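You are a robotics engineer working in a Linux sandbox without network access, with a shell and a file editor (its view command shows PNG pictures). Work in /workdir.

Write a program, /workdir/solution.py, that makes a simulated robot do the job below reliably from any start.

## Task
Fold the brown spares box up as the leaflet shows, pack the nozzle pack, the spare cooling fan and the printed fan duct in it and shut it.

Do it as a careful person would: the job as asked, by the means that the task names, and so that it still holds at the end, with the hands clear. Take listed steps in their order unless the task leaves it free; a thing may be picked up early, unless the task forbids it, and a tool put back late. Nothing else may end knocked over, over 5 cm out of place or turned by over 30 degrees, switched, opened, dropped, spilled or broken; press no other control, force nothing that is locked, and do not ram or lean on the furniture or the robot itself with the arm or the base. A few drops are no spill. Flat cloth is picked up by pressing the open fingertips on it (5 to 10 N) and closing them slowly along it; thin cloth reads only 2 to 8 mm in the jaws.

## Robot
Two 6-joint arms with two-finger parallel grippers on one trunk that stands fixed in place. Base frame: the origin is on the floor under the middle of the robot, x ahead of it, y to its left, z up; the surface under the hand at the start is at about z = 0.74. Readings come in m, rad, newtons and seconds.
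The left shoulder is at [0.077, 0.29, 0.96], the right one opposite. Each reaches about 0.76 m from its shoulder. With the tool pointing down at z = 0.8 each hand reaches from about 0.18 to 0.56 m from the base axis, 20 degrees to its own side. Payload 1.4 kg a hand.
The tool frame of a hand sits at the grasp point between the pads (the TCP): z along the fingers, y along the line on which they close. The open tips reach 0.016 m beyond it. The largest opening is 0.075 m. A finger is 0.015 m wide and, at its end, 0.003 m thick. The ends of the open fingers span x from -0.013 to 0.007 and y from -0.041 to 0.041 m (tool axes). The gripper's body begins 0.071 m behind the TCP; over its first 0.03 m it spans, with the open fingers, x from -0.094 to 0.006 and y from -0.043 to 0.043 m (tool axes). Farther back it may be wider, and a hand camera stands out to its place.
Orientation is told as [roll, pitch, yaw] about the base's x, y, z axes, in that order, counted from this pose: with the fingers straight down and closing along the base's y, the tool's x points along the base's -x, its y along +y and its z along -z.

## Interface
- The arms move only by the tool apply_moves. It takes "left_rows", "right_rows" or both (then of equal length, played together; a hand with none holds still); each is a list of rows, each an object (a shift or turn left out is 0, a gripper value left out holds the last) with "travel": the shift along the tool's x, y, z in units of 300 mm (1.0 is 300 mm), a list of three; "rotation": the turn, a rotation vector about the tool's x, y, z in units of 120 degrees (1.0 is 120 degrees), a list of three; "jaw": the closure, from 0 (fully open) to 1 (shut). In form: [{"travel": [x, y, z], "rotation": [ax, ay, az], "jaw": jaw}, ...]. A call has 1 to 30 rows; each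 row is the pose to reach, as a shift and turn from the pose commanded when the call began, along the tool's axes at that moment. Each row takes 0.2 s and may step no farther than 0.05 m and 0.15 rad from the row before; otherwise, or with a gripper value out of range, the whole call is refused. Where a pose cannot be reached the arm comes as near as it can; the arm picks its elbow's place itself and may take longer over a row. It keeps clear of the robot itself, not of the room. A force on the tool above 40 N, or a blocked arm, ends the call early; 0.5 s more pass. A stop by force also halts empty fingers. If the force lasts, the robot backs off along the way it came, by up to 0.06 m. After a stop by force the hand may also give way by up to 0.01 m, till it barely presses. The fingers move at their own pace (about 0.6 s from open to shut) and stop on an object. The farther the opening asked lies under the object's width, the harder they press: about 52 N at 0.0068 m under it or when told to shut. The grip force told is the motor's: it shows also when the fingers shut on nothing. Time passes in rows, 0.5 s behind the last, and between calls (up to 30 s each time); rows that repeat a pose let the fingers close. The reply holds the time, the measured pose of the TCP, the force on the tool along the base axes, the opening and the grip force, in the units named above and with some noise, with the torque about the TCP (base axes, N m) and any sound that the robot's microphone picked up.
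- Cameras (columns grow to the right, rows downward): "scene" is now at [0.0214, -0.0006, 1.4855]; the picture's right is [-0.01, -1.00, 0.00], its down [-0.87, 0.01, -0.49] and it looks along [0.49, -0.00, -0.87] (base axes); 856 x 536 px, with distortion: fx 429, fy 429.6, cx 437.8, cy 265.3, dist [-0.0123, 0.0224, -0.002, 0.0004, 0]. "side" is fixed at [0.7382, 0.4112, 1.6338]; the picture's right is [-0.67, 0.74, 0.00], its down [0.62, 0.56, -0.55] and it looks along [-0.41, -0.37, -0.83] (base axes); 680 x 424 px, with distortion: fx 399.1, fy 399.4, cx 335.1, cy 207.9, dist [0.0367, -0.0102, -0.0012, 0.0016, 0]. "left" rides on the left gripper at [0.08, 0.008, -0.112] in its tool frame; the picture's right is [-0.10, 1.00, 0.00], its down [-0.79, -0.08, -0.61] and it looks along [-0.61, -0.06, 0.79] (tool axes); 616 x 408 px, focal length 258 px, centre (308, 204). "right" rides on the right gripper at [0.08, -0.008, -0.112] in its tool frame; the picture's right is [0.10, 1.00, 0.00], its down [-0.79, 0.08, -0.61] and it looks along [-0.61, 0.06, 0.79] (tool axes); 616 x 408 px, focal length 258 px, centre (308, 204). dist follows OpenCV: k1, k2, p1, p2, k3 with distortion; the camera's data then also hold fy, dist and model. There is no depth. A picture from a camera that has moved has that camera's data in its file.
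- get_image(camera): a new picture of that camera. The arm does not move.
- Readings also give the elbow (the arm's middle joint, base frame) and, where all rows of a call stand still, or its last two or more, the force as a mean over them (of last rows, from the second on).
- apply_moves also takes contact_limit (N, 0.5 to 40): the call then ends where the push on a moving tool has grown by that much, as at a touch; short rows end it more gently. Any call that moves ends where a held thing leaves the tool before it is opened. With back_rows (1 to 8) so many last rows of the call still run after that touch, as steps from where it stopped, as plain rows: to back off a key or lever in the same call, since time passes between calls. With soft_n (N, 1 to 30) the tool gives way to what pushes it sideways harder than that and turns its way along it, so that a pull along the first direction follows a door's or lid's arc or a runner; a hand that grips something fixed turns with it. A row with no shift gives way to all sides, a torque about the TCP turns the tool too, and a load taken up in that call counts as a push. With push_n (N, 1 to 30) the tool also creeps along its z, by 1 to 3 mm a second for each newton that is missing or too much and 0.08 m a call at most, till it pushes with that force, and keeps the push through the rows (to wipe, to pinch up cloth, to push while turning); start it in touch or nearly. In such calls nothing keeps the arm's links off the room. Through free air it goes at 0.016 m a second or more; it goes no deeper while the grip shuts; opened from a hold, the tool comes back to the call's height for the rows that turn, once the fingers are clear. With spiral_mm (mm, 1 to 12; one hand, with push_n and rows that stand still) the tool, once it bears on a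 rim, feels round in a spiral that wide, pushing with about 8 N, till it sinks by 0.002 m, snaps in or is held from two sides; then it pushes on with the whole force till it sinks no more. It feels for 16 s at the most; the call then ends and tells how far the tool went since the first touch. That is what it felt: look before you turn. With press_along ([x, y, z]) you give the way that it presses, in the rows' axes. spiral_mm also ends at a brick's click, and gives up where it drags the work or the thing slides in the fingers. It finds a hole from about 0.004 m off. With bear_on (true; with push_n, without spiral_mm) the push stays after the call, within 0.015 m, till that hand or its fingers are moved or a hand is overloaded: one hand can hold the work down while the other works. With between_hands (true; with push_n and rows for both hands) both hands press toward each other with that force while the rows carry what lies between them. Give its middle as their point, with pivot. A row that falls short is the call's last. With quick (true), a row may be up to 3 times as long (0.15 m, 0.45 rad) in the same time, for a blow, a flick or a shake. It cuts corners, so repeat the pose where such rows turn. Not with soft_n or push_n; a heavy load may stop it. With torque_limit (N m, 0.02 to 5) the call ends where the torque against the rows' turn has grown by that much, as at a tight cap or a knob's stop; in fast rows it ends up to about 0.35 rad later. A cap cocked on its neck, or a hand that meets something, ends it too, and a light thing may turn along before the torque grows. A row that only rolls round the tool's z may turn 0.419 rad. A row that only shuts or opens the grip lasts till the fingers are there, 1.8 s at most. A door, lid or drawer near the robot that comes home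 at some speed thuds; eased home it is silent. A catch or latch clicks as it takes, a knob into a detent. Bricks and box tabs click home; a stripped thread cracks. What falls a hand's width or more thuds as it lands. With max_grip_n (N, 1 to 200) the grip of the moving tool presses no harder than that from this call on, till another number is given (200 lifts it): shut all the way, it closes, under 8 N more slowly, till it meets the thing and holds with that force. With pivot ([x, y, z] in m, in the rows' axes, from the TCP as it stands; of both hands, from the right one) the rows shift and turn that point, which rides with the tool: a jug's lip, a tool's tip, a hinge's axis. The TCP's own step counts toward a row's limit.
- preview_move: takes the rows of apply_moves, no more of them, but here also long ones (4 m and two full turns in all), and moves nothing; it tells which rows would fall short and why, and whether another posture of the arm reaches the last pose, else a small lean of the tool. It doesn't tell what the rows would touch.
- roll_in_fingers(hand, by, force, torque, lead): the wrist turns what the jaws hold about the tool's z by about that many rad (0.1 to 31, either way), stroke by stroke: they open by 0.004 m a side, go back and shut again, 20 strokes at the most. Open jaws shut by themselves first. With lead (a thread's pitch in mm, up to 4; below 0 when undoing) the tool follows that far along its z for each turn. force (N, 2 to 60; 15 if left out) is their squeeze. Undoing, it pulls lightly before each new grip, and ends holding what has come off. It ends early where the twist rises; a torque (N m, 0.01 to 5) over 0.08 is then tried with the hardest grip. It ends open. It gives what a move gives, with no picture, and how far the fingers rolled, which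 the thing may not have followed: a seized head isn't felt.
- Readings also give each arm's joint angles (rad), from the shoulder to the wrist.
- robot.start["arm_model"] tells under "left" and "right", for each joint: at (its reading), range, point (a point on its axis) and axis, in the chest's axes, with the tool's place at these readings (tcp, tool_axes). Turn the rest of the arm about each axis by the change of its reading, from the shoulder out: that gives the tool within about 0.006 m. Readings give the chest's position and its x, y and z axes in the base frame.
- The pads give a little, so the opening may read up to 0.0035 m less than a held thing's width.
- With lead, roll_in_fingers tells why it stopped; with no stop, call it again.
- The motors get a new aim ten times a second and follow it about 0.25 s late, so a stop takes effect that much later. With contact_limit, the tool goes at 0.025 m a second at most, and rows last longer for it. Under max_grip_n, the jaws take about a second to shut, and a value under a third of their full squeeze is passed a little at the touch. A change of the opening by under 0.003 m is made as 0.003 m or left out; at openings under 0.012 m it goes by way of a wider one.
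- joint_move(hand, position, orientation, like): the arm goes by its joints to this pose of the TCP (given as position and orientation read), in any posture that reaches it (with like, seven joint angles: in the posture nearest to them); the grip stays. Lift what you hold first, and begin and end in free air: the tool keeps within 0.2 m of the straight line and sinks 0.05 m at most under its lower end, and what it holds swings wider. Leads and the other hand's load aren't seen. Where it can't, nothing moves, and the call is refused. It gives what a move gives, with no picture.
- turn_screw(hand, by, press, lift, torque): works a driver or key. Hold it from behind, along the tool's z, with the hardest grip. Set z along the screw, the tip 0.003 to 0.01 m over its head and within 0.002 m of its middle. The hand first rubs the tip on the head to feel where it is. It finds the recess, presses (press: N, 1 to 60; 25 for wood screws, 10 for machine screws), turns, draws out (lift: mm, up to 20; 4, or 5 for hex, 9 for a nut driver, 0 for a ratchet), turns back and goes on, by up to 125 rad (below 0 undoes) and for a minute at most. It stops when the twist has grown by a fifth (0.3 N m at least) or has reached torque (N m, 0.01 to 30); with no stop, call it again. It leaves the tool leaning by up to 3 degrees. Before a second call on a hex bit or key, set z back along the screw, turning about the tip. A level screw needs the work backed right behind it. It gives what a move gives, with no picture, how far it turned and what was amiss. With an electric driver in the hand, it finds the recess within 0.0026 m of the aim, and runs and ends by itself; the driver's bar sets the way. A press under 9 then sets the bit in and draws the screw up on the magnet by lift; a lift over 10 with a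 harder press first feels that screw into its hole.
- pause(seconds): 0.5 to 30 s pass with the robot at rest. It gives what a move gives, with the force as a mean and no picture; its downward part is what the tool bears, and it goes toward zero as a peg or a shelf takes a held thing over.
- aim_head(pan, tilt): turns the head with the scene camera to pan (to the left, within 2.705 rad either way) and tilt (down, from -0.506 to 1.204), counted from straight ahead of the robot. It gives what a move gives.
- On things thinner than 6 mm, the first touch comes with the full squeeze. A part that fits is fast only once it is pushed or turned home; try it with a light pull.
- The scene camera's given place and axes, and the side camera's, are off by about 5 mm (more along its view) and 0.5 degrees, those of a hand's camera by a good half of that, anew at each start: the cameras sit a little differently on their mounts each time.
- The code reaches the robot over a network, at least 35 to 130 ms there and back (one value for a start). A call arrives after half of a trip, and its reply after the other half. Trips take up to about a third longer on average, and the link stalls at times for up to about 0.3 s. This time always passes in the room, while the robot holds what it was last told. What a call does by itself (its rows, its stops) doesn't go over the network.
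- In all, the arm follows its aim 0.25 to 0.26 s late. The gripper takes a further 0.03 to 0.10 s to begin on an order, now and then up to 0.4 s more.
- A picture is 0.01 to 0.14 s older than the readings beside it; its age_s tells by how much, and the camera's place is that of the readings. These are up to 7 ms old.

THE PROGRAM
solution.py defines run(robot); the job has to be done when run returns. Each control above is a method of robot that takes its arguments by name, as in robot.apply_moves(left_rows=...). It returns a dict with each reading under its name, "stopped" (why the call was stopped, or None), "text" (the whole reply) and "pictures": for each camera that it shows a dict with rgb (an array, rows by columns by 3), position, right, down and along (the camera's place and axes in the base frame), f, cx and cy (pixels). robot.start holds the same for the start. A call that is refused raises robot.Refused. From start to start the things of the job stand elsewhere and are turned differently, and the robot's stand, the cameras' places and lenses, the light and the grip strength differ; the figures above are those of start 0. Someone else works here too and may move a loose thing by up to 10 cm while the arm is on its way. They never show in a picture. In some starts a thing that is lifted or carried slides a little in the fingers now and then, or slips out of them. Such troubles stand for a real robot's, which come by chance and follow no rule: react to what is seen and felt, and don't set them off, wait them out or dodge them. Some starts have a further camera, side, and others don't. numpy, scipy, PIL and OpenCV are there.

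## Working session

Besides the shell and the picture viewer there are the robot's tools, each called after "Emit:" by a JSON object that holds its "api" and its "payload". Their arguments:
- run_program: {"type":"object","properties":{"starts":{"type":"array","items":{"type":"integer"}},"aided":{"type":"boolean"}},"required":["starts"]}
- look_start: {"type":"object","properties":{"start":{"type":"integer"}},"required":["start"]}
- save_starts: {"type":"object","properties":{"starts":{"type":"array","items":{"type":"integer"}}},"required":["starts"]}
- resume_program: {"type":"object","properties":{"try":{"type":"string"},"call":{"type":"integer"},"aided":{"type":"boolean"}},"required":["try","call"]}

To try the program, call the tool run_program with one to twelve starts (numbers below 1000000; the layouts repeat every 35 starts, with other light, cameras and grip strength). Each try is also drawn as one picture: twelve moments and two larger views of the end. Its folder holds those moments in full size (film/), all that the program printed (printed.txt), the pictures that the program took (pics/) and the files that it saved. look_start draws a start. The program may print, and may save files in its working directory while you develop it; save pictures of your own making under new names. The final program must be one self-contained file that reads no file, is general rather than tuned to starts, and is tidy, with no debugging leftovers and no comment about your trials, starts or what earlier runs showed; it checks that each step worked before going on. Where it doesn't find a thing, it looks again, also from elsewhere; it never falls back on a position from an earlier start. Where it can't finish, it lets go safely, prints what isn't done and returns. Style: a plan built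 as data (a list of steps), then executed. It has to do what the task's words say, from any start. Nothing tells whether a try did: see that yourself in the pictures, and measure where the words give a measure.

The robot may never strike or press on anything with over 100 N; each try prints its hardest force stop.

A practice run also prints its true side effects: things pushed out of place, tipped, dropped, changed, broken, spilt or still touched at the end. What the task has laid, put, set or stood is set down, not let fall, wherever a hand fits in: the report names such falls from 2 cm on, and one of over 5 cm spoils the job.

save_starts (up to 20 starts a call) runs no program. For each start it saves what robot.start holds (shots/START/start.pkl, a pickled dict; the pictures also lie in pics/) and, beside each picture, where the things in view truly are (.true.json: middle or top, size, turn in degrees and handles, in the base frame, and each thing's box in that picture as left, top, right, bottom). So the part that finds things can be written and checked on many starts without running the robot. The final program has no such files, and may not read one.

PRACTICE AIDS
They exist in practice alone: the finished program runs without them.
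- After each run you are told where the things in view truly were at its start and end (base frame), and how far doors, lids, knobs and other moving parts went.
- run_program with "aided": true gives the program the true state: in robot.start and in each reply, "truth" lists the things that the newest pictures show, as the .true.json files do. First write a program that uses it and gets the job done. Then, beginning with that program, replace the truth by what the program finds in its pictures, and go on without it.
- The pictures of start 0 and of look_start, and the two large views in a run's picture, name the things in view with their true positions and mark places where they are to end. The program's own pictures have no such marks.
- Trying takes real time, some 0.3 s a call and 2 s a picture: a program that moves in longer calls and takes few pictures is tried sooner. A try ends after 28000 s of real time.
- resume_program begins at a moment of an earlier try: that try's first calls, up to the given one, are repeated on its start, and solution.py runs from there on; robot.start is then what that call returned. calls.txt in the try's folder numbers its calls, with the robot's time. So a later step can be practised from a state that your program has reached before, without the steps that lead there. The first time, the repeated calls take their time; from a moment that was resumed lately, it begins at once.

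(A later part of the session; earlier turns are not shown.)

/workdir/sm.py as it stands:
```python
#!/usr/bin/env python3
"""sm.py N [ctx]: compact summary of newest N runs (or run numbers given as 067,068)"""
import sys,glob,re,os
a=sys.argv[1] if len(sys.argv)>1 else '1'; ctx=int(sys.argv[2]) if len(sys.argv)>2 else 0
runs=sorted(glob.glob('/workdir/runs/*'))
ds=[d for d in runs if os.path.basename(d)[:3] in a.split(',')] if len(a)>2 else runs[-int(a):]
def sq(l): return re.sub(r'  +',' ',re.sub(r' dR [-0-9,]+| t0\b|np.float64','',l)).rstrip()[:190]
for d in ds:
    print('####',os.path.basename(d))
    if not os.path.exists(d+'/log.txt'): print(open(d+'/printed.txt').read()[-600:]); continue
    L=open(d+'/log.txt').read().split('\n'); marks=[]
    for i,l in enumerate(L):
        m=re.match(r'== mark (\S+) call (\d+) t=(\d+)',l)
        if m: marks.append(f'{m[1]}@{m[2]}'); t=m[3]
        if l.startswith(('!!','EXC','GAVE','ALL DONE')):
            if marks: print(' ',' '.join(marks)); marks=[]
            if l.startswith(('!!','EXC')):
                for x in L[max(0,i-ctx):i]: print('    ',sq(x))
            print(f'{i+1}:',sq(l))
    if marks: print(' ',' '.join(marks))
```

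Emit:
{"api": "run_program", "payload": {"starts": [19,34], "aided": true}}

```text
start 19: the program ran to its end; ended at 259 s after 122 calls; force stops 1, the hardest at 40 N; side effects: none; picture: runs/067_start19/film.png
truly, at the start (base frame, m): brown spares box middle [0.53, 0.062, 0.741], turned 38.0 degrees; nozzle pack middle [0.605, -0.226, 0.758], turned -73.0 degrees; brown spares box inside top [0.529, 0.064, 0.743], turned 38.0 degrees; spare cooling fan middle [0.442, -0.275, 0.759], turned -73.0 degrees; printed fan duct middle [0.523, -0.25, 0.759], turned -73.0 degrees; brown spares box left lid wing middle [0.337, 0.146, 0.741], turned to 0.0 degrees (shut 90.0, open 0.0); brown spares box left back ear middle [0.385, 0.067, 0.741], turned to 0.0 degrees (shut 90.0, open 0.0); brown spares box lid middle [0.417, 0.206, 0.741], turned to -0.0 degrees (shut 90.0, open 0.0); brown spares box back wall middle [0.472, 0.136, 0.741], turned to -0.0 degrees (shut 90.0, open 0.0); brown spares box lid flap middle [0.366, 0.272, 0.741], turned to 0.0 degrees (shut 90.0, open 0.0); brown spares box left side middle [0.443, -0.006, 0.741], turned to 0.0 degrees (shut 90.0, open 0.0); spares order board middle [0.518, -0.252, 0.744], turned -73.0 degrees; brown spares box right lid wing middle [0.495, 0.27, 0.741], turned to 0.0 degrees (shut 90.0, open 0.0); brown spares box left front ear middle [0.501, -0.081, 0.741], turned to -0.0 degrees (shut 90.0, open 0.0); brown spares box right back ear middle [0.56, 0.204, 0.741], turned to 0.0 degrees (shut 90.0, open 0.0); brown spares box front wall middle [0.588, -0.011, 0.741], turned to -0.0 degrees (shut 90.0, open 0.0)
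truly, at the end (base frame, m): brown spares box middle [0.453, 0.196, 0.742], turned 1.0 degrees; nozzle pack middle [0.605, -0.226, 0.758], turned -73.0 degrees; brown spares box inside top [0.453, 0.198, 0.743], turned 1.0 degrees; spare cooling fan middle [0.442, -0.275, 0.759], turned -73.0 degrees; printed fan duct middle [0.523, -0.25, 0.759], turned -73.0 degrees; brown spares box left side middle [0.342, 0.195, 0.742], turned to 0.3 degrees (shut 90.0, open 0.0); brown spares box left back ear middle [0.341, 0.288, 0.742], turned to 0.0 degrees (shut 90.0, open 0.0); brown spares box left front ear middle [0.343, 0.1, 0.742], turned to 0.1 degrees (shut 90.0, open 0.0); brown spares box back wall middle [0.452, 0.29, 0.742], turned to -0.2 degrees (shut 90.0, open 0.0); brown spares box front wall middle [0.454, 0.102, 0.742], turned to 0.1 degrees (shut 90.0, open 0.0); brown spares box wall top middle [0.454, 0.074, 0.742], turned to 0.0 degrees (shut 90.0, open 0.0); brown spares box left lid wing middle [0.351, 0.38, 0.742], turned to 0.3 degrees (shut 90.0, open 0.0); brown spares box inner wall middle [0.454, 0.047, 0.742], turned to 0.0 degrees (shut 90.0, open 0.0); brown spares box right side middle [0.537, 0.197, 0.766], turned to 94.5 degrees (shut 90.0, open 0.0); brown spares box lid middle [0.451, 0.378, 0.741], turned to 0.2 degrees (shut 90.0, open 0.0); brown spares box right back ear middle [0.554, 0.284, 0.767], turned to -40.3 degrees (shut 90.0, open 0.0)
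truly, parts that move: brown spares box left lid wing turns from 90 (shut) to 0 (open) degrees: 0 at the start, 0 to 0.3 on the way, 0.3 at the end; brown spares box left back ear turns from 90 (shut) to 0 (open) degrees: 0 at the start, 0 to 0 on the way, 0 at the end; brown spares box lid turns from 90 (shut) to 0 (open) degrees: -0 at the start, -0.1 to 0.2 on the way, 0.2 at the end; brown spares box back wall turns from 90 (shut) to 0 (open) degrees: -0 at the start, -0.3 to 0.1 on the way, -0.2 at the end; brown spares box lid flap turns from 90 (shut) to 0 (open) degrees: 0 at the start, 0 to 0 on the way, 0 at the end; brown spares box left side turns from 90 (shut) to 0 (open) degrees: 0 at the start, 0 to 0.3 on the way, 0.3 at the end; brown spares box right lid wing turns from 90 (shut) to 0 (open) degrees: 0 at the start, 0 to 0 on the way, 0 at the end; brown spares box left front ear turns from 90 (shut) to 0 (open) degrees: -0 at the start, -0 to 0.1 on the way, 0.1 at the end
lay the box ready: the box is not as it was thought to be
raise the near side: the box is not as it was thought to be
raise the near side: the box is not as it was thought to be
raise the near side: the box is not as it was thought to be
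raise the near side: the box is not as it was thought to be

start 34: the program ran to its end; ended at 494 s after 175 calls; force stops 0; side effects: none; picture: runs/067_start34/film.png
truly, at the start (base frame, m): brown spares box middle [0.385, 0.283, 0.741], turned -163.0 degrees; nozzle pack middle [0.536, -0.095, 0.758], turned -86.0 degrees; brown spares box inside top [0.386, 0.281, 0.743], turned -163.0 degrees; spare cooling fan middle [0.367, -0.106, 0.759], turned -86.0 degrees; printed fan duct middle [0.452, -0.101, 0.759], turned -86.0 degrees; brown spares box right side middle [0.279, 0.25, 0.741], turned to 0.0 degrees (shut 90.0, open 0.0); brown spares box right back ear middle [0.307, 0.161, 0.741], turned to 0.0 degrees (shut 90.0, open 0.0); brown spares box back wall middle [0.413, 0.193, 0.741], turned to -0.0 degrees (shut 90.0, open 0.0); brown spares box right front ear middle [0.251, 0.341, 0.741], turned to -0.0 degrees (shut 90.0, open 0.0); brown spares box front wall middle [0.358, 0.372, 0.741], turned to -0.0 degrees (shut 90.0, open 0.0); brown spares box right lid wing middle [0.344, 0.076, 0.741], turned to 0.0 degrees (shut 90.0, open 0.0); brown spares box wall top middle [0.35, 0.399, 0.741], turned to -0.0 degrees (shut 90.0, open 0.0); brown spares box lid middle [0.439, 0.108, 0.741], turned to -0.0 degrees (shut 90.0, open 0.0); brown spares box left side middle [0.492, 0.315, 0.741], turned to -0.0 degrees (shut 90.0, open 0.0); brown spares box inner wall middle [0.342, 0.425, 0.741], turned to -0.0 degrees (shut 90.0, open 0.0); brown spares box left back ear middle [0.519, 0.226, 0.741], turned to 0.0 degrees (shut 90.0, open 0.0)
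truly, at the end (base frame, m): brown spares box middle [0.589, 0.168, 0.742], turned -127.0 degrees; nozzle pack middle [0.494, -0.112, 0.758], turned -87.0 degrees; brown spares box inside top [0.59, 0.167, 0.743], turned -127.0 degrees; spare cooling fan middle [0.324, -0.121, 0.759], turned -87.0 degrees; printed fan duct middle [0.409, -0.116, 0.759], turned -87.0 degrees; brown spares box inner wall middle [0.477, 0.253, 0.761], turned to 49.1 degrees (shut 90.0, open 0.0); brown spares box wall top middle [0.492, 0.241, 0.742], turned to -0.0 degrees (shut 90.0, open 0.0); brown spares box left front ear middle [0.574, 0.303, 0.764], turned to -17.7 degrees (shut 90.0, open 0.0); brown spares box front wall middle [0.514, 0.224, 0.742], turned to 0.8 degrees (shut 90.0, open 0.0); brown spares box right front ear middle [0.455, 0.145, 0.766], turned to -22.5 degrees (shut 90.0, open 0.0); spares order board middle [0.404, -0.117, 0.744], turned -87.0 degrees
truly, parts that move: brown spares box right side turns from 90 (shut) to 0 (open) degrees: 0 at the start, 0 to 156.7 on the way, 87.7 at the end; brown spares box right back ear turns from 90 (shut) to 0 (open) degrees: 0 at the start, -64.4 to 0.1 on the way, -29.1 at the end; brown spares box back wall turns from 90 (shut) to 0 (open) degrees: -0 at the start, -2.3 to 0.1 on the way, -0.2 at the end; brown spares box right front ear turns from 90 (shut) to 0 (open) degrees: -0 at the start, -64.4 to 1.5 on the way, -22.5 at the end; brown spares box front wall turns from 90 (shut) to 0 (open) degrees: -0 at the start, -0.2 to 4.2 on the way, 0.8 at the end; brown spares box right lid wing turns from 90 (shut) to 0 (open) degrees: 0 at the start, 0 to 0.1 on the way, 0.1 at the end; brown spares box wall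 top turns from 90 (shut) to 0 (open) degrees: -0 at the start, -0 to 8.6 on the way, -0 at the end; brown spares box lid turns from 90 (shut) to 0 (open) degrees: -0 at the start, -0.1 to 0.1 on the way, 0 at the end
fold an ear in: the box is not as it was thought to be
fold an ear in: the box is not as it was thought to be
fold an ear in: the box is not as it was thought to be
fold an ear in: the left arm does not reach
fold an ear in: the left arm does not reach
```

```bash
cd /workdir && ./sm.py 2 0; cat src/60_fold.py
```

```text
#### 067_start19
  0@6 1@19 2@24 3@56
56: !! SETBACK the box is not as it was thought to be look < slide_box < lay_box
  4@77
68: !! SETBACK the box is not as it was thought to be look < pinch < raise_panel < raise_side
78: !! SETBACK the box is not as it was thought to be look < pinch < raise_panel < raise_side
88: !! SETBACK the box is not as it was thought to be look < pinch < raise_panel < raise_side
98: !! SETBACK the box is not as it was thought to be look < pinch < raise_panel < raise_side
100: EXC RuntimeError('too many setbacks') setback_log:2202 < carry_out:2086 < steps:2207 < <lambda>:2210
#### 067_start34
  0@6 1@19 2@24 3@48 4@57 5@57 6@89 7@105 8@115
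105: !! SETBACK the box is not as it was thought to be look < bend < fold_ear
115: !! SETBACK the box is not as it was thought to be look < bend < fold_ear
135: !! SETBACK the box is not as it was thought to be look < gauge < fold_ear
138: !! SETBACK the left arm does not reach go < view < refind_box < recover
141: !! SETBACK the left arm does not reach go < view < refind_box < recover
143: EXC RuntimeError('too many setbacks') setback_log:2202 < carry_out:2086 < steps:2207 < <lambda>:2210
# ---------------------------------------------------------------- folding

SETTING = 10          # seconds for which a crease is held bent


def rest_angle(peak):
    """Where a crease springs back to after it was held at this angle."""
    return max(0.0, 0.61 * peak - 2.3)


def peak_for(rest):
    return (rest + 2.3) / 0.61


def pinch_course(length, start, inset, most_lean, peak):
    """Panel angle, lean of the hand and gap (degrees, mm) while a panel is pinched up.

    One fingertip presses on the card inset mm inside the crease. The other finger takes the panel's edge, and
    the hand leans over so that the edge need not slide on it until the panel is steep enough to do so.
    """
    def edge(angle):
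        return np.array([inset + length * cos(angle) + 1.4 * sin(angle), length * sin(angle) - 1.4 * cos(angle) - 1.4])

    course, height = [], max(edge(start)[1], 0)
    for angle in np.arange(start, peak + 2, 2.0):
        corner = edge(angle)
        lean = np.degrees(np.arctan2(corner[1], corner[0]) - np.arcsin(min(1, height / norm(corner))))
        if lean > most_lean and angle - most_lean < 42:
            break
        lean = min(max([lean, min(angle - 55, 30)] + [row[1] for row in course[-1:]]), most_lean)
        closing = np.array([cos(lean), sin(lean)])
        if corner @ closing < 4:
            break
        across = (inset * sin(angle) + 1.4 + 1.4 * cos(angle)) / sin(angle - lean) if angle > 90 + lean else np.inf
        course.append((angle, lean, across if angle > 90 + lean else corner @ closing))
    return course


def held(box, name, spot, heading, flip, gap=0.0):
    """The hand with a panel between its pads: tips at spot, fingers toward heading (mm and degrees, lying flat)."""
    axes = box.turns[INDEX[name]]
    R = tool_axes(axes @ (cos(heading), sin(heading), 0), closing=flip * axes[:, 2])
    return Pose(box.at(*spot, 0, on=name) + 0.006 * R[:, 0], R, gap)


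class Folder(Surveyor):
    """Folds single creases."""

    def __init__(self, robot):
        super().__init__(robot)
        self.tried = []       # pinches made; one that has to be made again is made in another way if it can be

    def plan_pinch(self, hand, name, length, start, insets, peak, places, leans):
        """The way of pinching that gets the panel farthest: inset, place along the crease, finger, pitch, lean."""
        ways, touching = [], moved_by(name)
        for inset, along, inner, pitch in product(insets, places, (1, -1), (0, -15, -30)):
            crease = Crease(self.box, name, along)
            for lean in leans:
                course = pinch_course(length, start, inset, lean, peak)
                rows = course[:-1:8] + course[-1:]
                wide = self.pinch_pose(crease, inset, inner, pitch, (0, rows[0][1], rows[0][2] + 12), 22, 0.3 * (start < 9))
                poses = [self.pinch_pose(crease, inset, inner, pitch, row, 22) for row in rows]
                ease = self.ease(hand, [wide] + poses, touching)
                if ease:
                    score = min(course[-1][0], peak) + 40 * min(ease, 0.3) - abs(pitch) / 5 - abs(along) / 20
                    score -= 15 * self.tried.count((name, round(start / 15), inner, pitch))
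                    ways.append((score - abs(inset - insets[0]) / 3, inset, along, inner, pitch, lean))
                    break
        if not ways:
            raise Setback(f"the {hand} arm does not reach the {name}")
        return max(ways)[1:]

    @staticmethod
    def pinch_pose(crease, inset, inner, pitch, row, press=0.0, share=0.0):
        _, lean, gap = row
        force = -press * crease.up
        return Pose(crease.at(-inset, 0, 1.4), crease.astride(90 + lean, inner, pitch), min(gap / 1000, OPEN), inner,
                    force, np.cross(crease.way(lean) * share * gap / 1000, force))

    def pinch(self, hand, name, length, peak, insets, places=(0,), steepest=60):
        """One stroke that bends a panel up from card that lies on the table; returns the angle reached."""
        start = max(0.0, self.box[name])
        leans = [lean for lean in (60, 50, 45, 40, 35, 30, 25, 20) if lean <= min(steepest, 45 if start < 9 else 60)]
        inset, along, inner, pitch, lean = self.plan_pinch(hand, name, length, start, insets, peak, places, leans)
        course = pinch_course(length, start, inset, lean, peak)
        self.tried.append((name, round(start / 15), inner, pitch))
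        log('  pinch',name,f'start {start:.0f} inset {inset:.0f}',along,inner,pitch,lean,np.round(course[-1]))

        def pose(row, *load):
            return self.pinch_pose(crease, inset, inner, pitch, row, *load)

        def extent(box):
            corners = np.vstack([box.corners(n) for n in moved_by(name) if abs(AXIS[INDEX[n]] @ AXIS[INDEX[name]]) > 0.5])
            return ((corners - crease.origin) @ np.column_stack([crease.out, crease.up])).max(0) * 1000

        crease = Crease(self.box, name, along)
        width, height = extent(self.box)
        wide = (*course[0][:2], max(course[0][2], inset + width) + 12)
        aside = crease.out * max(0, wide[2] - 75) / 1000
        over = crease.up * (height + 22) / 1000 + aside
        self.go(hand, pose(wide).changed(over))
        self.look(hand)
        crease = Crease(self.box, name, along)
        flat = 0.2 * (start < 9)
        self.belief.unsettle(name)
        self.follow(0.005, **{hand: [pose(wide).changed(over), pose(wide).changed(0.005 * crease.up + aside),
                                     pose(wide).changed(0.003 * crease.up), pose(wide).changed(-0.001 * crease.up),
                                     pose(wide, 22, 1.5 * flat)]})
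        self.follow(0.002, 10, 0.006, **{hand: [pose(course[0], 22, flat)] * 3})
        trace('bite',self,hand)
        rest, lean = rest_angle(course[-1][0]), course[-1][1]
        width, height = extent(self.box.folded(**{name: rest}))
        loose = (rest, 0.4 * lean, min(74, inset + max(width, 0) + 14))
        away = pose(loose).changed(crease.up * (max(height, length) + 15) / 1000)
        try:
            self.follow(0.006, 10, 0.005, **{hand: [pose(row, 22) for row in course[2:-1:3] + course[-1:]]})
            trace('bent',self,hand)
            self.wait(SETTING)
            self.follow(**{hand: [pose((0, lean, course[-1][2] + 6), 15), pose(loose, 12), pose(loose), away]})
        except Setback:
            self.follow(**{hand: [self.goal[hand].by(inner).changed(0.004 * crease.up, gap=OPEN), away.changed(0.01 * Z, gap=OPEN)]})
        trace('off',self,hand)
        self.belief.loosen(0.006, 2)
        return course[-1][0]

    def raise_panel(self, hand, name, length, rest, enough, inside=(3, 45), beyond=10, **options):
        """Pinch a panel up till it stays at an angle of enough or more, aiming at rest."""
        for _ in range(8):
            start = max(0.0, self.box[name])
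            if start >= enough:
                return
            beyond += 6 * (start > enough - 12)
            inset = inside[0] if start < 9 else np.clip(63 - length * cos(start), *inside)
            insets = [inset] + [inset - less for less in (8, 16) if inset - less > inside[0]]
            peak = peak_for(rest) + beyond if rest < 92 or start > 50 else 105
            peak = self.pinch(hand, name, length, peak, insets, **options)
            self.gauge(hand, name, min(start, 60), max(start, rest_angle(peak - 0.8 * beyond)))
        if self.box[name] < enough:
            raise Setback(f"the {name} does not stay up")

    def plan_bend(self, hand, name, spots, headings, start, peak):
        """The grip on a panel's faces that turns it farthest, its angles and the arm's postures."""
        ways = []
        for spot, heading, flip in product(spots, headings, (1, -1)):
            for first in (start, start + 12, start + 24):
                angles = np.linspace(first, peak, int((peak - first) / 8) + 2)
                poses = [held(self.box.folded(**{name: a}), name, spot, heading, flip, CARD) for a in angles]
                postures, margins = self.rehearse(hand, poses, moved_by(name))
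                if postures:
                    score = angles[len(postures) - 1] + 20 * min(margins[-1], 0.3) - (first - start) / 4
                    ways.append((score - abs(heading - headings[0]) / 5, -len(ways), (spot, heading, flip),
                                 angles[:len(postures)], postures))
                    break
        if not ways:
            raise Setback(f"the {hand} arm does not reach the {name}")
        return max(ways)[2:]

    def bend(self, hand, name, spots, headings, peak, bearing=None, **meanwhile):
        """Grip a panel by its faces and turn it about its crease; returns the angle reached.

        The hand leans on the table through the card at the point bearing (mm, box frame), so that the box stays.
        """
        grip, angles, postures = self.plan_bend(hand, name, spots, headings, self.box[name], peak)
        log('  bend',name,fm(np.hstack(grip)),np.round(angles[[0,-1]]))

        def pose(angle, gap=0.0, back=0.0, **others):
            there = held(self.box.folded(**{name: angle}, **others), name, *grip, gap)
            return there.changed(-back * there.R[:, 2])

        def leaning(angle):
            there, force = pose(angle, **meanwhile), -Z * np.interp(angle, (0, 120), (4, 10)) * (bearing is not None)
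            return there.changed(force=force, torque=np.cross(self.box.at(*bearing or Z) - there.tip, force))

        wide = 0.024 + (angles[0] - self.box[name]) / 900
        self.go(hand, pose(angles[0], wide, 0.035))
        self.look(hand)
        self.belief.unsettle(name)
        self.follow(0.005, **{hand: [pose(angles[0], wide, 0.03), pose(angles[0], wide)]})
        self.follow(0.004, **{hand: [pose(angles[0])] * 3})
        trace('grip',self,hand)
        self.follow(**{hand: [leaning(angle) for angle in angles]})
        trace('bent',self,hand)
        self.wait(SETTING)
        rest = max(rest_angle(angles[-1]), angles[0])
        self.follow(**{hand: [leaning(angle) for angle in np.linspace(angles[-1], rest, 6)] + [pose(rest, **meanwhile)]})
        self.follow(**{hand: [pose(rest, 0.024, **meanwhile)] * 3 + [pose(rest, 0.024, 0.035, **meanwhile)]})
        trace('off',self,hand)
        self.belief.loosen(0.008, 3)
        return angles[-1]

    def fold_ear(self, hand, name, rest):
        side = "side" + name[-1]
        sx, sy = np.sign(PIVOT[INDEX[name], :2])
        headings = [90 + 90 * sx + pitch for pitch in (0, 15, -15, 30, -30)]
        for _ in range(4):
            start = self.box[name]
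            if start > rest - 10:
                return
            peak = self.bend(hand, name, [(sx * 117, sy * 106)], headings, peak_for(rest), (sx * 80, sy * 40, 0),
                             **{side: 88})
            self.belief.expect(2, **{side: self.box[side]})
            self.gauge(hand, name, start, max(start, rest_angle(peak)))
        raise Setback(f"the {name} does not stay in")

    def box_course(self, y):
        """The box on its way to lying square, within easy reach and about at y, clear of board and leaflet."""
        box = self.box
        middle = box.at(*BLANK_MIDDLE)
        rim = (np.einsum("nij,nj->ni", box.turns[EDGE_PANEL], EDGE_POINT) + box.shifts[EDGE_PANEL] - middle)[::4] @ box.R
        xs, ys = self.table_edge + np.arange(0.108, 0.3, 0.01), np.arange(0.08, 0.42, 0.01)
        grid, course = np.array(list(product(xs, ys, [middle[2]]))), []
        handy = np.array([0.41, y + 0.05, middle[2]])
        for yaw in np.linspace(box.yaw, 0, int(abs(box.yaw) / 10) + 2)[1:]:
            R = about(Z, yaw)
            room = [block_distance(grid[:, None] + rim @ R.T, *self.room.blocks[name]) for name in ("board", "leaflet")]
            cost = norm((grid - handy) * (2, 1, 0)) + 30 * np.maximum(0.025 - np.min(room, (0, 2)), 0)
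            course.append(Box(grid[cost.argmin()] - R @ BLANK_MIDDLE / 1000, R, box.angles))
        return course

    def slide_box(self, hand, course):
        """Grip a raised side and take the box along as much of the course as the arm can."""
        def poses(name, along, pitch, flip):
            sx = AWAY[INDEX[name], 0]
            return [held(box, name, (sx * 119, along), 90 + 90 * sx + pitch, flip) for box in [self.box] + course]

        def worth(way):
            postures, margins = self.rehearse(hand, poses(*way))
            return len(postures) + min(margins[-1], 0.4) - abs(way[2]) / 300 - abs(way[1]) / 600 if postures else 0

        sides = [name for name in ("sideL", "sideR") if self.box[name] > 25]
        way = max(product(sides, (0, 25, -25), (0, 20, -20), (1, -1)), key=worth)
        count = int(worth(way) + 0.2)
        log('  slide',way,count,len(course),fm(course[-1].p,1e3))
        if count < 2:
            raise Setback(f"the {hand} arm cannot move the box")

        def opened(pose, back):
            return pose.changed(-back * pose.R[:, 2], gap=0.03)

        self.go(hand, opened(poses(*way)[0], 0.04))
        self.look(hand)
        stroke = poses(*way)[:count]
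        self.follow(0.005, **{hand: [opened(stroke[0], 0.03), opened(stroke[0], 0)]})
        self.follow(0.004, **{hand: [stroke[0]] * 3})
        self.follow(0.006, **{hand: [pose.changed(force=-Z) for pose in stroke[1:]]})
        trace('slid',self,hand)
        self.follow(**{hand: [opened(stroke[-1], 0)] * 3 + [opened(stroke[-1], 0.04)]})
        self.belief.place(*course[count - 2].p[:2], course[count - 2].yaw, 0.008, 4)
        self.look(hand)
        trace('off',self,hand)

    def lay_box(self, hand, y):
        for _ in range(6):
            course = self.box_course(y)
            if abs(self.box.yaw) < 5 and (abs(course[-1].p - self.box.p) < (0.012, 0.03, 1)).all():
                return
            self.slide_box(hand, course)
        raise Setback("the box does not slide into place")

    def pin(self, hand, spots, push=12, leans=(15, 0), others=(), boxes=()):
        """Hold the box down with shut fingertips on one of these spots (mm), leaning toward the lid by one of leans.

        The hand stays clear of the other arm in the postures others, and of the box as it will be in boxes.
        """
        others = [balls(self.arms[OTHER[hand]], q, 0.04) for q in others] + [self.other_balls(hand)]

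        def pose(spot, yaw, lean, pitch):
            return Pose(self.box.at(*spot), self.box.R @ about(X, -lean) @ about(Z, yaw) @ about(Y, pitch) @ DOWN, 0.0)

        def worth(way):
            there = pose(*way)
            postures, margins = self.rehearse(hand, [there], ())
            if not postures:
                return -1
            points = balls(self.arms[hand], postures[0], 0.0)
            aloof = norm(points - there.tip) > 0.02
            room = min([self.room.clearance(hand, postures[0], 0.0, other=other) for other in others]
                       + [(box.distance(points) - RADII)[aloof].min() + 0.01 for box in boxes])
            return min(margins[0], 0.3) + 15 * min(room, 0.02) + way[3] / 300 - abs(way[2] - leans[0]) / 300 - abs(way[1]) / 1500

        way = max(product(spots, (0, 45, -45, 180, 135, -135), leans, (0, -15, -30)), key=worth)
        log('  pin',way,worth(way))
        if worth(way) < 0:
            raise Setback(f"the {hand} hand finds no place to hold the box down")
        self.go(hand, pose(*way).changed(0.04 * Z))
        self.look(hand)
        there = pose(*way)
        self.follow(0.005, **{hand: [there.changed(0.015 * Z), there.changed(-0.002 * Z), there.changed(force=-push * Z)]})
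        trace('pinned',self,hand)

    def unpin(self, hand):
        there = self.goal[hand].changed(force=(0, 0, 0))
        self.follow(0.005, **{hand: [there, there.changed(0.04 * Z)]})

    def staple(self, hand):
        """Push the front wall upright with one finger, roll its inner wall down with the other and squeeze them."""
        wall, inner = self.box["front"], self.box["inner"]

        def poses(finger, lean, pitch):
            crease, out = Crease(self.box, "front", -15), []
            for w in (wall - 10, wall, 65, 77, 89):
                tilt, over = np.interp(w, (53, 89), (38, 28)), np.interp(w, (53, 89), (0.008, 0.012))
                R, tip = crease.astride(90 - tilt, finger, pitch), crease.at(55.6, w, -1.4) - over * crease.way(max(w, 90 - tilt))
                out.append(Pose(tip, R, 0.034, -finger))
            for t, i, reach, tilt, gap, inward, down in ((0, 112, 29, 28, 0.035, 2, 2), (0, 128, 33, (28 + lean) / 2, 0.034, 1, 5),
                                                         (20, 132, 36, lean, 0.023, 0, 7)):
                tip = self.box.folded(front=89, top=t, inner=i).at(-15, -124.7 - reach, -1.4, on="inner")
                R = crease.astride(90 - tilt, finger, pitch)
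                out.append(Pose(tip, R, gap, finger, self.box.R @ (0, inward, -down)))
            out.append(Pose(crease.at(18, 90, 3), R, 0.008, force=-4 * Z))
            return [out[0].changed(0.06 * Z)] + out

        way = max(product((1, -1), (0, 10, 20), (-45, -35)),
                  key=lambda w: min(self.ease(hand, poses(*w)), 0.3) - w[1] / 100)
        log('  staple',way,self.ease(hand, poses(*way)))
        self.go(hand, poses(*way)[0].changed(gap=0.05))
        self.look(hand)
        stroke = poses(*way)
        self.belief.unsettle("front", "top", "inner")
        self.follow(**{hand: stroke[:2]})
        for pose in stroke[2:-4]:
            self.insist(hand, pose, 4, 0.003)
            trace('wall '+fm(self.box.R.T@self.goal[hand].force,1,1),self,hand)
        self.follow(0.002, **{hand: stroke[-4:-2]})
        trace('tuck',self,hand)
        self.wait(1)
        self.follow(0.002, **{hand: stroke[-2:]})
        trace('close',self,hand)
        self.follow(0.003, bite=0.009, **{hand: [stroke[-1]] * 3})
        self.wait(3)
        trace('squeeze',self,hand)
        self.unpin(OTHER[hand])
        loose = stroke[-1].changed(-0.004 * Z, gap=0.014, force=(0, 0, 0))
        self.follow(0.002, **{hand: [self.here(hand).changed(gap=0.014), loose]})
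        trace('loose',self,hand)
        self.belief.expect(3, sideL=89, sideR=89, fearL=90, fearR=90)
        self.belief.expect(4, front=89, top=50, inner=121)

    def press_ridge(self, hand):
        """Press the top of the roll down with the slanted edge of the shut fingers."""
        other = self.other_balls(hand)

        def pose(along, heading, lean):
            toward = self.box.R @ (cos(heading), sin(heading), 0)
            R = tool_axes(-Z * cos(lean) - toward * sin(lean), camera=-toward)
            return Pose(self.box.at(along, -63.5, 54) , R, 0.0)

        def worth(way):
            postures, margins = self.rehearse(hand, [pose(*way)], ("front", "top", "inner", "fearL", "fearR"))
            if not postures:
                return -1
            room = self.room.clearance(hand, postures[0], 0.0, other=other)
            return min(margins[0], 0.3) + 10 * min(room, 0.03)

        way = max(product((70, 55), range(50, 131, 20), (22,)), key=worth)
        log('  press',way,worth(way))
        there = pose(*way)
        back = there.changed(0.025 * Z + 0.04 * self.box.R[:, 1])
        self.go(hand, back)
        self.look(hand)
        there = pose(*way)
        self.belief.unsettle("front", "top", "inner")
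        self.follow(0.004, **{hand: [there.changed(0.012 * Z), there.changed(-0.002 * Z)]})
        holder, self.heard = OTHER[hand], ""

        def press(push):
            self.follow(0.003, **{hand: there.changed(-0.003 * Z, force=-push * Z)})
            self.wait(2)
            trace('press %d' % push,self,'lr')

        def close(gap):
            self.follow(0.002, **{holder: [self.goal[holder].changed(gap=gap)] * 5})

        press(22)
        for gap, push in ((0.0103, 26), (0.0095, 26), (0.0087, 28), (0.0079, 28), (0.0095, 32)):
            close(gap)
            press(push)
            if "click" in self.heard:
                close(0.016)
                press(30)
                press(33)
                break
        self.follow(0.003, **{hand: [there, there.changed(0.012 * Z), back]})
        free = self.here(holder).changed(gap=0.03)
        if "click" not in self.heard:
            free = free.changed(-0.014 * self.box.R[:, 1], gap=OPEN)
        self.follow(0.004, **{holder: [free] * 3 + [free.changed(0.06 * Z)]})
        trace('off',self,'lr')

    def lift_lid(self, hand):
        """Lift the lid by its flap, so that the back wall's crease gives and a finger finds room behind the lid."""
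        flap = self.box["flap"]
        if self.box["back"] > 22:
            return

        def stages(steepest):
            ways = np.linspace((self.box["back"], self.box["lid"]), (steepest - flap + 6, 6), 6)
            return [self.box.folded(back=b, lid=l, flap=min(flap, steepest - b - l)) for b, l in ways]

        def worth(way):
            steepest, *grip = way
            poses = [held(box, "flap", *grip, CARD) for box in stages(steepest)]
            return min(self.ease(hand, poses, moved_by("back")), 0.25) + steepest / 300 - abs(grip[1] + 90) / 500

        steepest, *grip = way = max(product((125, 115), [(0, 272), (-30, 272)], (-90, -75, -60, -105), (1, -1)), key=worth)
        log('  back',way,worth(way))
        postures = self.rehearse(hand, [held(box, "flap", *grip, CARD) for box in stages(steepest)], moved_by("back"))[0]
        self.pin(OTHER[hand], [(0, -5, 1.4), (30, -10, 1.4), (-30, -10, 1.4)], 12, (-20, -30), postures[-1:])

        def pose(box, gap=0.0, back=0.0):
            there = held(box, "flap", *grip, gap)
            return there.changed(-back * there.R[:, 2])

        self.go(hand, pose(self.box, 0.024, 0.035))
        self.look(hand)
        way = stages(steepest)
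        self.belief.unsettle("back", "lid")
        self.follow(0.005, **{hand: [pose(way[0], 0.024, 0.03), pose(way[0], 0.024)]})
        self.follow(0.004, **{hand: [pose(way[0])] * 3})
        self.follow(**{hand: [pose(box) for box in way[1:]]})
        trace('lift',self,'lr')
        self.wait(SETTING)
        rest = self.box.folded(back=rest_angle(way[-1]["back"]) - 6, lid=0)
        self.follow(**{hand: [pose(way[-2]), pose(rest)]})
        self.follow(**{hand: [pose(rest, 0.045)] * 3 + [pose(rest, 0.045, 0.04)]})
        self.unpin(OTHER[hand])
        trace('off',self,'lr')
        self.belief.expect(6, back=rest["back"], lid=0, flap=flap)
        self.look(hand)
        if self.box["back"] < 20:
            raise Setback("the lid does not stay lifted")

    def sweep(self, hand, last):
        """Push the lid from behind till the back wall stands and the lid's crease is at the last angle."""
        back, lid = self.box["back"], min(self.box["lid"], last - 10)
        course = [(back, lid, 105), ((back + 90) / 2, lid + 3, 100), (88, lid + 8, 80),
                  (90, max(lid + 8, min(last - 8, 42)), 52), (88, last, 46)]

        def poses(finger, pitch):
            out = []
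            for k, (b, l, reach) in enumerate(course):
                tip = self.box.folded(back=b, lid=l).at(0, 118.1 + reach, -1.4, on="lid")
                R = Crease(self.box, "back").astride(np.interp(b + l, (40, 110), (40, 48)), finger, pitch)
                out.append(Pose(tip, R, 0.062 if k < 4 else 0.055, finger))
            behind = out[0].changed(self.box.R @ (0, 0.035, 0))
            return [behind.changed(self.box.R @ (0, 0.02, 0.04)), behind] + out

        way = max(product((1, -1), (0, -15, -30)), key=lambda w: min(self.ease(hand, poses(*w), moved_by("back")), 0.3) + w[1] / 300)
        postures = self.rehearse(hand, poses(*way), moved_by("back"))[0]
        log('  sweep',way,self.ease(hand, poses(*way), moved_by("back")))
        self.pin(OTHER[hand], [(0, -63.5, 52.4)], 10, (-45, -40), postures[-1:], [self.box.folded(back=88, lid=a) for a in (last - 15, last)])
        self.go(hand, poses(*way)[0])
        stroke = poses(*way)
        self.belief.unsettle("back", "lid")
        self.follow(**{hand: stroke[:4]})
        trace('swept',self,'lr')
        for pose in stroke[4:]:
            self.insist(hand, pose, 4)
            trace('swept '+fm(self.box.R.T@self.goal[hand].force,1,1),self,'lr')
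        self.belief.expect(2, back=88)
        self.belief.expect(6, lid=last)

    def stand_lid(self, hand):
        self.sweep(hand, 38)
        self.wait(SETTING)
        here = self.goal[hand].changed(force=(0, 0, 0))
        self.follow(**{hand: here.changed(self.box.R @ (0, 0.13, 0.02))})
        self.unpin(OTHER[hand])
        trace('off',self,'lr')
        self.belief.expect(6, back=47, lid=20)
        self.look(hand)
        if self.box["back"] < 38:
            raise Setback("the back wall does not stay up")

    def tuck_flap(self, hand):
        """Push the flap's edge in over the front wall with the side of the fingers, and let the other hand shut the lid."""
        pusher = OTHER[hand]
        out, block = self.goal[hand].changed(force=(0, 0, 0)), self.goal[pusher]

        def pitched(y, z, lean, pitch):
            return Pose(self.box.at(0, y, z), self.box.R @ about(X, lean) @ about(Y, pitch) @ DOWN, 0.0)

        paddle = partial(pitched, pitch=max((0, -10, -20, -30), key=lambda pitch: pitch / 300 + min(
            self.ease(hand, [pitched(-100, 70, 15, pitch), pitched(-55, 63, 15, pitch)]), 0.25)))
        log('  paddle',paddle.keywords)

        def cradle(lid, forward, down):
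            return block.changed(tip=self.box.folded(back=89, lid=lid).at(0, 162, -1.4, on="lid"), force=self.box.R @ (0, -forward, -down))

        def lid_angle():
            tip = self.here(pusher).by(block.finger).tip - Crease(self.box, "lid").origin
            return np.degrees(np.arctan2(norm(tip[:2] @ self.box.R[:2, 1:2]), tip[2] - CARD / 2))

        self.follow(0.005, **{pusher: cradle(66, 0.5, 2.5)})
        self.follow(0.005, **{hand: [out, out.changed(self.box.R @ (0, -0.03, 0.012)), paddle(-100, 70, 15)]})
        with suppress(Setback):
            self.look(hand)
        log('  tuck',fm([self.box["lid"],self.box["flap"],self.box['back']]))
        self.belief.unsettle("back", "lid")
        self.follow(0.003, **{hand: paddle(-88, 74, 15)})
        for y, z, push in ((-72, 68, 1), (-61, 64, 1.5)):
            self.follow(0.003, **{pusher: cradle(66, push, 2.5)})
            self.insist(hand, paddle(y, z, 17), 5, 0.003)
            trace('flap '+fm(self.box.R.T@self.goal[hand].force,1,1),self,'lr')
        self.insist(hand, paddle(-60, 57, 17), 5, 0.003)
        trace('low',self,'lr')
        for down in (5, 7, 9, 12, 15, 18):
            self.follow(0.003, **{pusher: cradle(72, 1.5, down)})
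            rubbing = self.goal[hand]
            self.follow(0.004, **{hand: [rubbing.changed(self.box.R[:, 0] * shift) for shift in (0.012, -0.012, 0)]})
            trace('push %d %.0f' % (down, lid_angle()),self,'lr')
            if lid_angle() > 79:
                break
        else:
            raise Setback("the flap does not go in")
        self.follow(0.004, **{hand: paddle(-92, 66, 25), pusher: cradle(82, 0, 6)})
        trace('out',self,'lr')
        for down in (6, 8, 10, 12):
            self.follow(0.002, **{pusher: cradle(90, 0, down)})
            trace('home %.0f' % lid_angle(),self,'lr')
            if lid_angle() > 89:
                break
        self.wait(SETTING)
        free = self.here(pusher).by(block.finger)
        self.follow(0.003, **{pusher: [free, free.changed(0.004 * Z, gap=OPEN), free.changed(self.box.R @ (0, 0.05, 0.04), gap=OPEN)]})
        trace('off',self,'lr')
```

```bash
cd /workdir && sed -n 18,100p runs/067_start19/log.txt | sed -E 's/ dR [-0-9,]+//g; s/ t0//; s/np.float64//g; s/  +/ /g' | cut -c1-170
```

```text
 box 0.85 532,66,740 40
 look 23 s 291/356 
 room 0.105 0.728,0.114,-3.960 board 0.80 520,-250,740 108 edge 0.347
 spare nozzle pack 0.66 610,-220,749 120
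 spare cooling fan 0.80 442,-271,749 0
 spare fan duct 0.92 526,-246,749 288
== mark 2 call 24 t=40
-- 3 raise one side @24
 pinch sideR start 0 inset 3 0 -1 -30 45 [50. 45. 50.]
 look 26 l 144/199 1,1,0 [25/33] 
 28 bite l:86,-2,3 e 3,-2,1 F 1,-1,22 g52/8 | box -2,-1,-0 y-0 
 >> 29 stopped in row 14 (left hand): the force on the tool passed its limit at 40 N (the readings are from after the stop); the commanded pose is now the measured one
 30 off l:74,1,62 e -10,1,-14 F -3,5,-1 g74/0 | box -7,-1,1 y-0 sideR=9
 look 31 l 108/125 4,1,1 [30/31] 
 pinch sideR start 9 inset 3 0 -1 -30 45 [55. 44. 50.]
 look 34 l 137/186 -1,-0,1 [24/33] 
 36 bite l:84,-2,3 e 1,-2,2 F 2,-2,22 g51/11 | box -3,-1,-0 y0 
 37 bent l:83,-4,4 e -0,-4,2 F 0,0,24 g44/0 | box -8,-1,1 y-1 sideR=19
 39 off l:81,-0,64 e -2,-0,-1 F 4,-7,-2 g60/0 | box -8,-1,1 y-1 sideR=17
 look 40 l 109/123 3,-0,1 [30/31] 
 pinch sideR start 16 inset 16 25 -1 -15 60 [92. 60. 49.]
 look 42 l 129/161 -11,3,-3 [23/33] 
 44 bite l:74,20,9 e 3,-5,7 F 1,-0,22 g62/12 | box -9,-0,-0 y-0 
 >> 45 stopped in row 16 (left hand): the held thing left the tool; the commanded pose is now the measured one
 46 off l:65,21,64 e -5,-4,-12 F 3,-8,0 g75/0 | box -13,1,1 y-0 sideR=37
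 look 47 l 172/194 8,1,-1 [61/66] 
 pinch sideR start 37 inset 24 0 -1 -30 60 [159. 60. 9.]
 look 50 l 161/189 1,-1,1 [64/67] 
 52 bite l:63,-4,5 e 1,-4,4 F 0,-0,21 g63/9 | box -5,-1,-0 y-0 
 53 bent l:56,-9,3 e -7,-9,2 F -3,1,25 g6/12 | box -4,0,-0 y-0 sideR=159 bearR=-71 fearR=-71
 55 off l:63,2,64 e 1,2,-1 F 0,-2,-2 g38/0 | box -4,0,1 y-0 sideR=94 bearR=-40 fearR=-40
 look 56 l 124/235 -10,-13,-3 [44/76] sideR=106/94 fearR=-0/-40 bearR=-0/-40
== mark 3 call 56 t=136
-- 4 lay the box ready @56
 slide ('sideR', 0, 20, -1) 5 4 455,210,741
 look 58 l 99/203 4,2,-1 [34/82] sideR=105/94 fearR=-0/-40 bearR=-0/-40
 62 slid l:90,106,29 e 0,1,-1 F 1,-1,1 g2/60 | box 15,139,1 y-36 sideR=106
 look 64 l 56/167 -8,-2,-2 [16/42] sideR=105/94 fearR=-0/-40 bearR=-0/-40
!! SETBACK the box is not as it was thought to be look < slide_box < lay_box
 64 at l:66,17,63 e -2,-3,-2 F 6,-1,-1 g30/0 | r:-155,-694,239 e 0,0,0 F -0,-0,0 g75/0 | box -2,-14,1 y1 sideR=94
 box 0.68 439,202,740 -4
 look 72 l 204/365 -9,7,-1 [6/47] sideR=129/94 bearR=0/-40
 room 0.112 0.728,0.112,-3.960 board 0.80 516,-250,740 108 edge 0.347
 spare nozzle pack 0.68 609,-224,749 120
 spare cooling fan 0.77 439,-272,749 0
 spare fan duct 0.91 524,-246,749 288
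== mark 4 call 77 t=174
-- 5 raise the near side @77
 pinch sideL start 0 inset 3 0 -1 0 40 [44. 39. 51.]
 look 79 l 33/160 -3,1,-0 [3/34] sideR=129/94 bearR=0/-40
!! SETBACK the box is not as it was thought to be look < pinch < raise_panel < raise_side
 79 at l:-84,-1,22 e -0,-1,-1 F 1,1,3 g66/0 | r:-161,-677,238 e 1,1,-1 F 2,-1,0 g75/0 | box 1,-4,1 y0 
 box 0.66 452,198,740 0
 look 86 l 205/371 0,1,-1 [0/34] sideR=129/94 fearR=0/-40 bearR=0/-40
 room 0.108 0.728,0.110,-3.960 board 0.80 516,-250,740 108 edge 0.347
 spare nozzle pack 0.68 609,-224,749 120
 spare cooling fan 0.78 439,-272,749 0
 spare fan duct 0.91 524,-247,749 288
 pinch sideL start 0 inset 3 0 1 -15 40 [44. 39. 51.]
 look 93 l 54/155 -2,-1,1 [13/34] sideR=129/94 bearR=0/-40
!! SETBACK the box is not as it was thought to be look < pinch < raise_panel < raise_side
 93 at l:-83,3,21 e 1,3,-3 F 4,0,-1 g66/0 | r:-159,-675,238 e -0,1,-1 F 1,-1,1 g75/0 | box 1,-2,0 y0 
 box 0.68 452,198,740 0
 look 100 l 213/372 2,-0,0 [0/34] sideR=129/94 fearR=0/-40 bearR=0/-40
 room 0.111 0.727,0.110,-3.960 board 0.79 518,-250,740 105 edge 0.347
 spare nozzle pack 0.68 608,-223,749 120
 spare cooling fan 0.77 438,-272,749 24
 spare fan duct 0.91 523,-248,749 288
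 pinch sideL start 0 inset 3 0 1 0 40 [44. 39. 51.]
 look 107 l 43/161 -2,0,1 [2/34] sideR=129/94 bearR=0/-40
!! SETBACK the box is not as it was thought to be look < pinch < raise_panel < raise_side
107 at l:-84,0,22 e -0,0,-1 F 0,-0,0 g66/0 | r:-159,-676,240 e 1,-0,1 F 1,-1,0 g75/0 | box 1,-2,1 y0 
 box 0.67 451,198,740 0
 look 114 l 213/374 1,-0,-0 [0/34] sideR=129/94 fearR=0/-40 bearR=0/-40
 room 0.107 0.728,0.111,-3.960 board 0.79 516,-250,740 108 edge 0.347
 spare nozzle pack 0.68 608,-223,749 120
 spare cooling fan 0.79 438,-272,749 0
 spare fan duct 0.92 523,-248,749 288
 pinch sideL start 0 inset 3 0 1 -30 45 [50. 45. 50.]
 look 121 l 73/177 -2,1,1 [12/35] sideR=129/94 bearR=0/-40
!! SETBACK the box is not as it was thought to be look < pinch < raise_panel < raise_side
121 at l:-84,-1,22 e -0,-1,-1 F 0,-1,3 g66/0 | r:-160,-677,238 e 1,1,-0 F 2,-1,0 g75/0 | box 1,-3,1 y0 
EXC RuntimeError('too many setbacks') setback_log:2202 < carry_out:2086 < steps:2207 < <lambda>:2210
```

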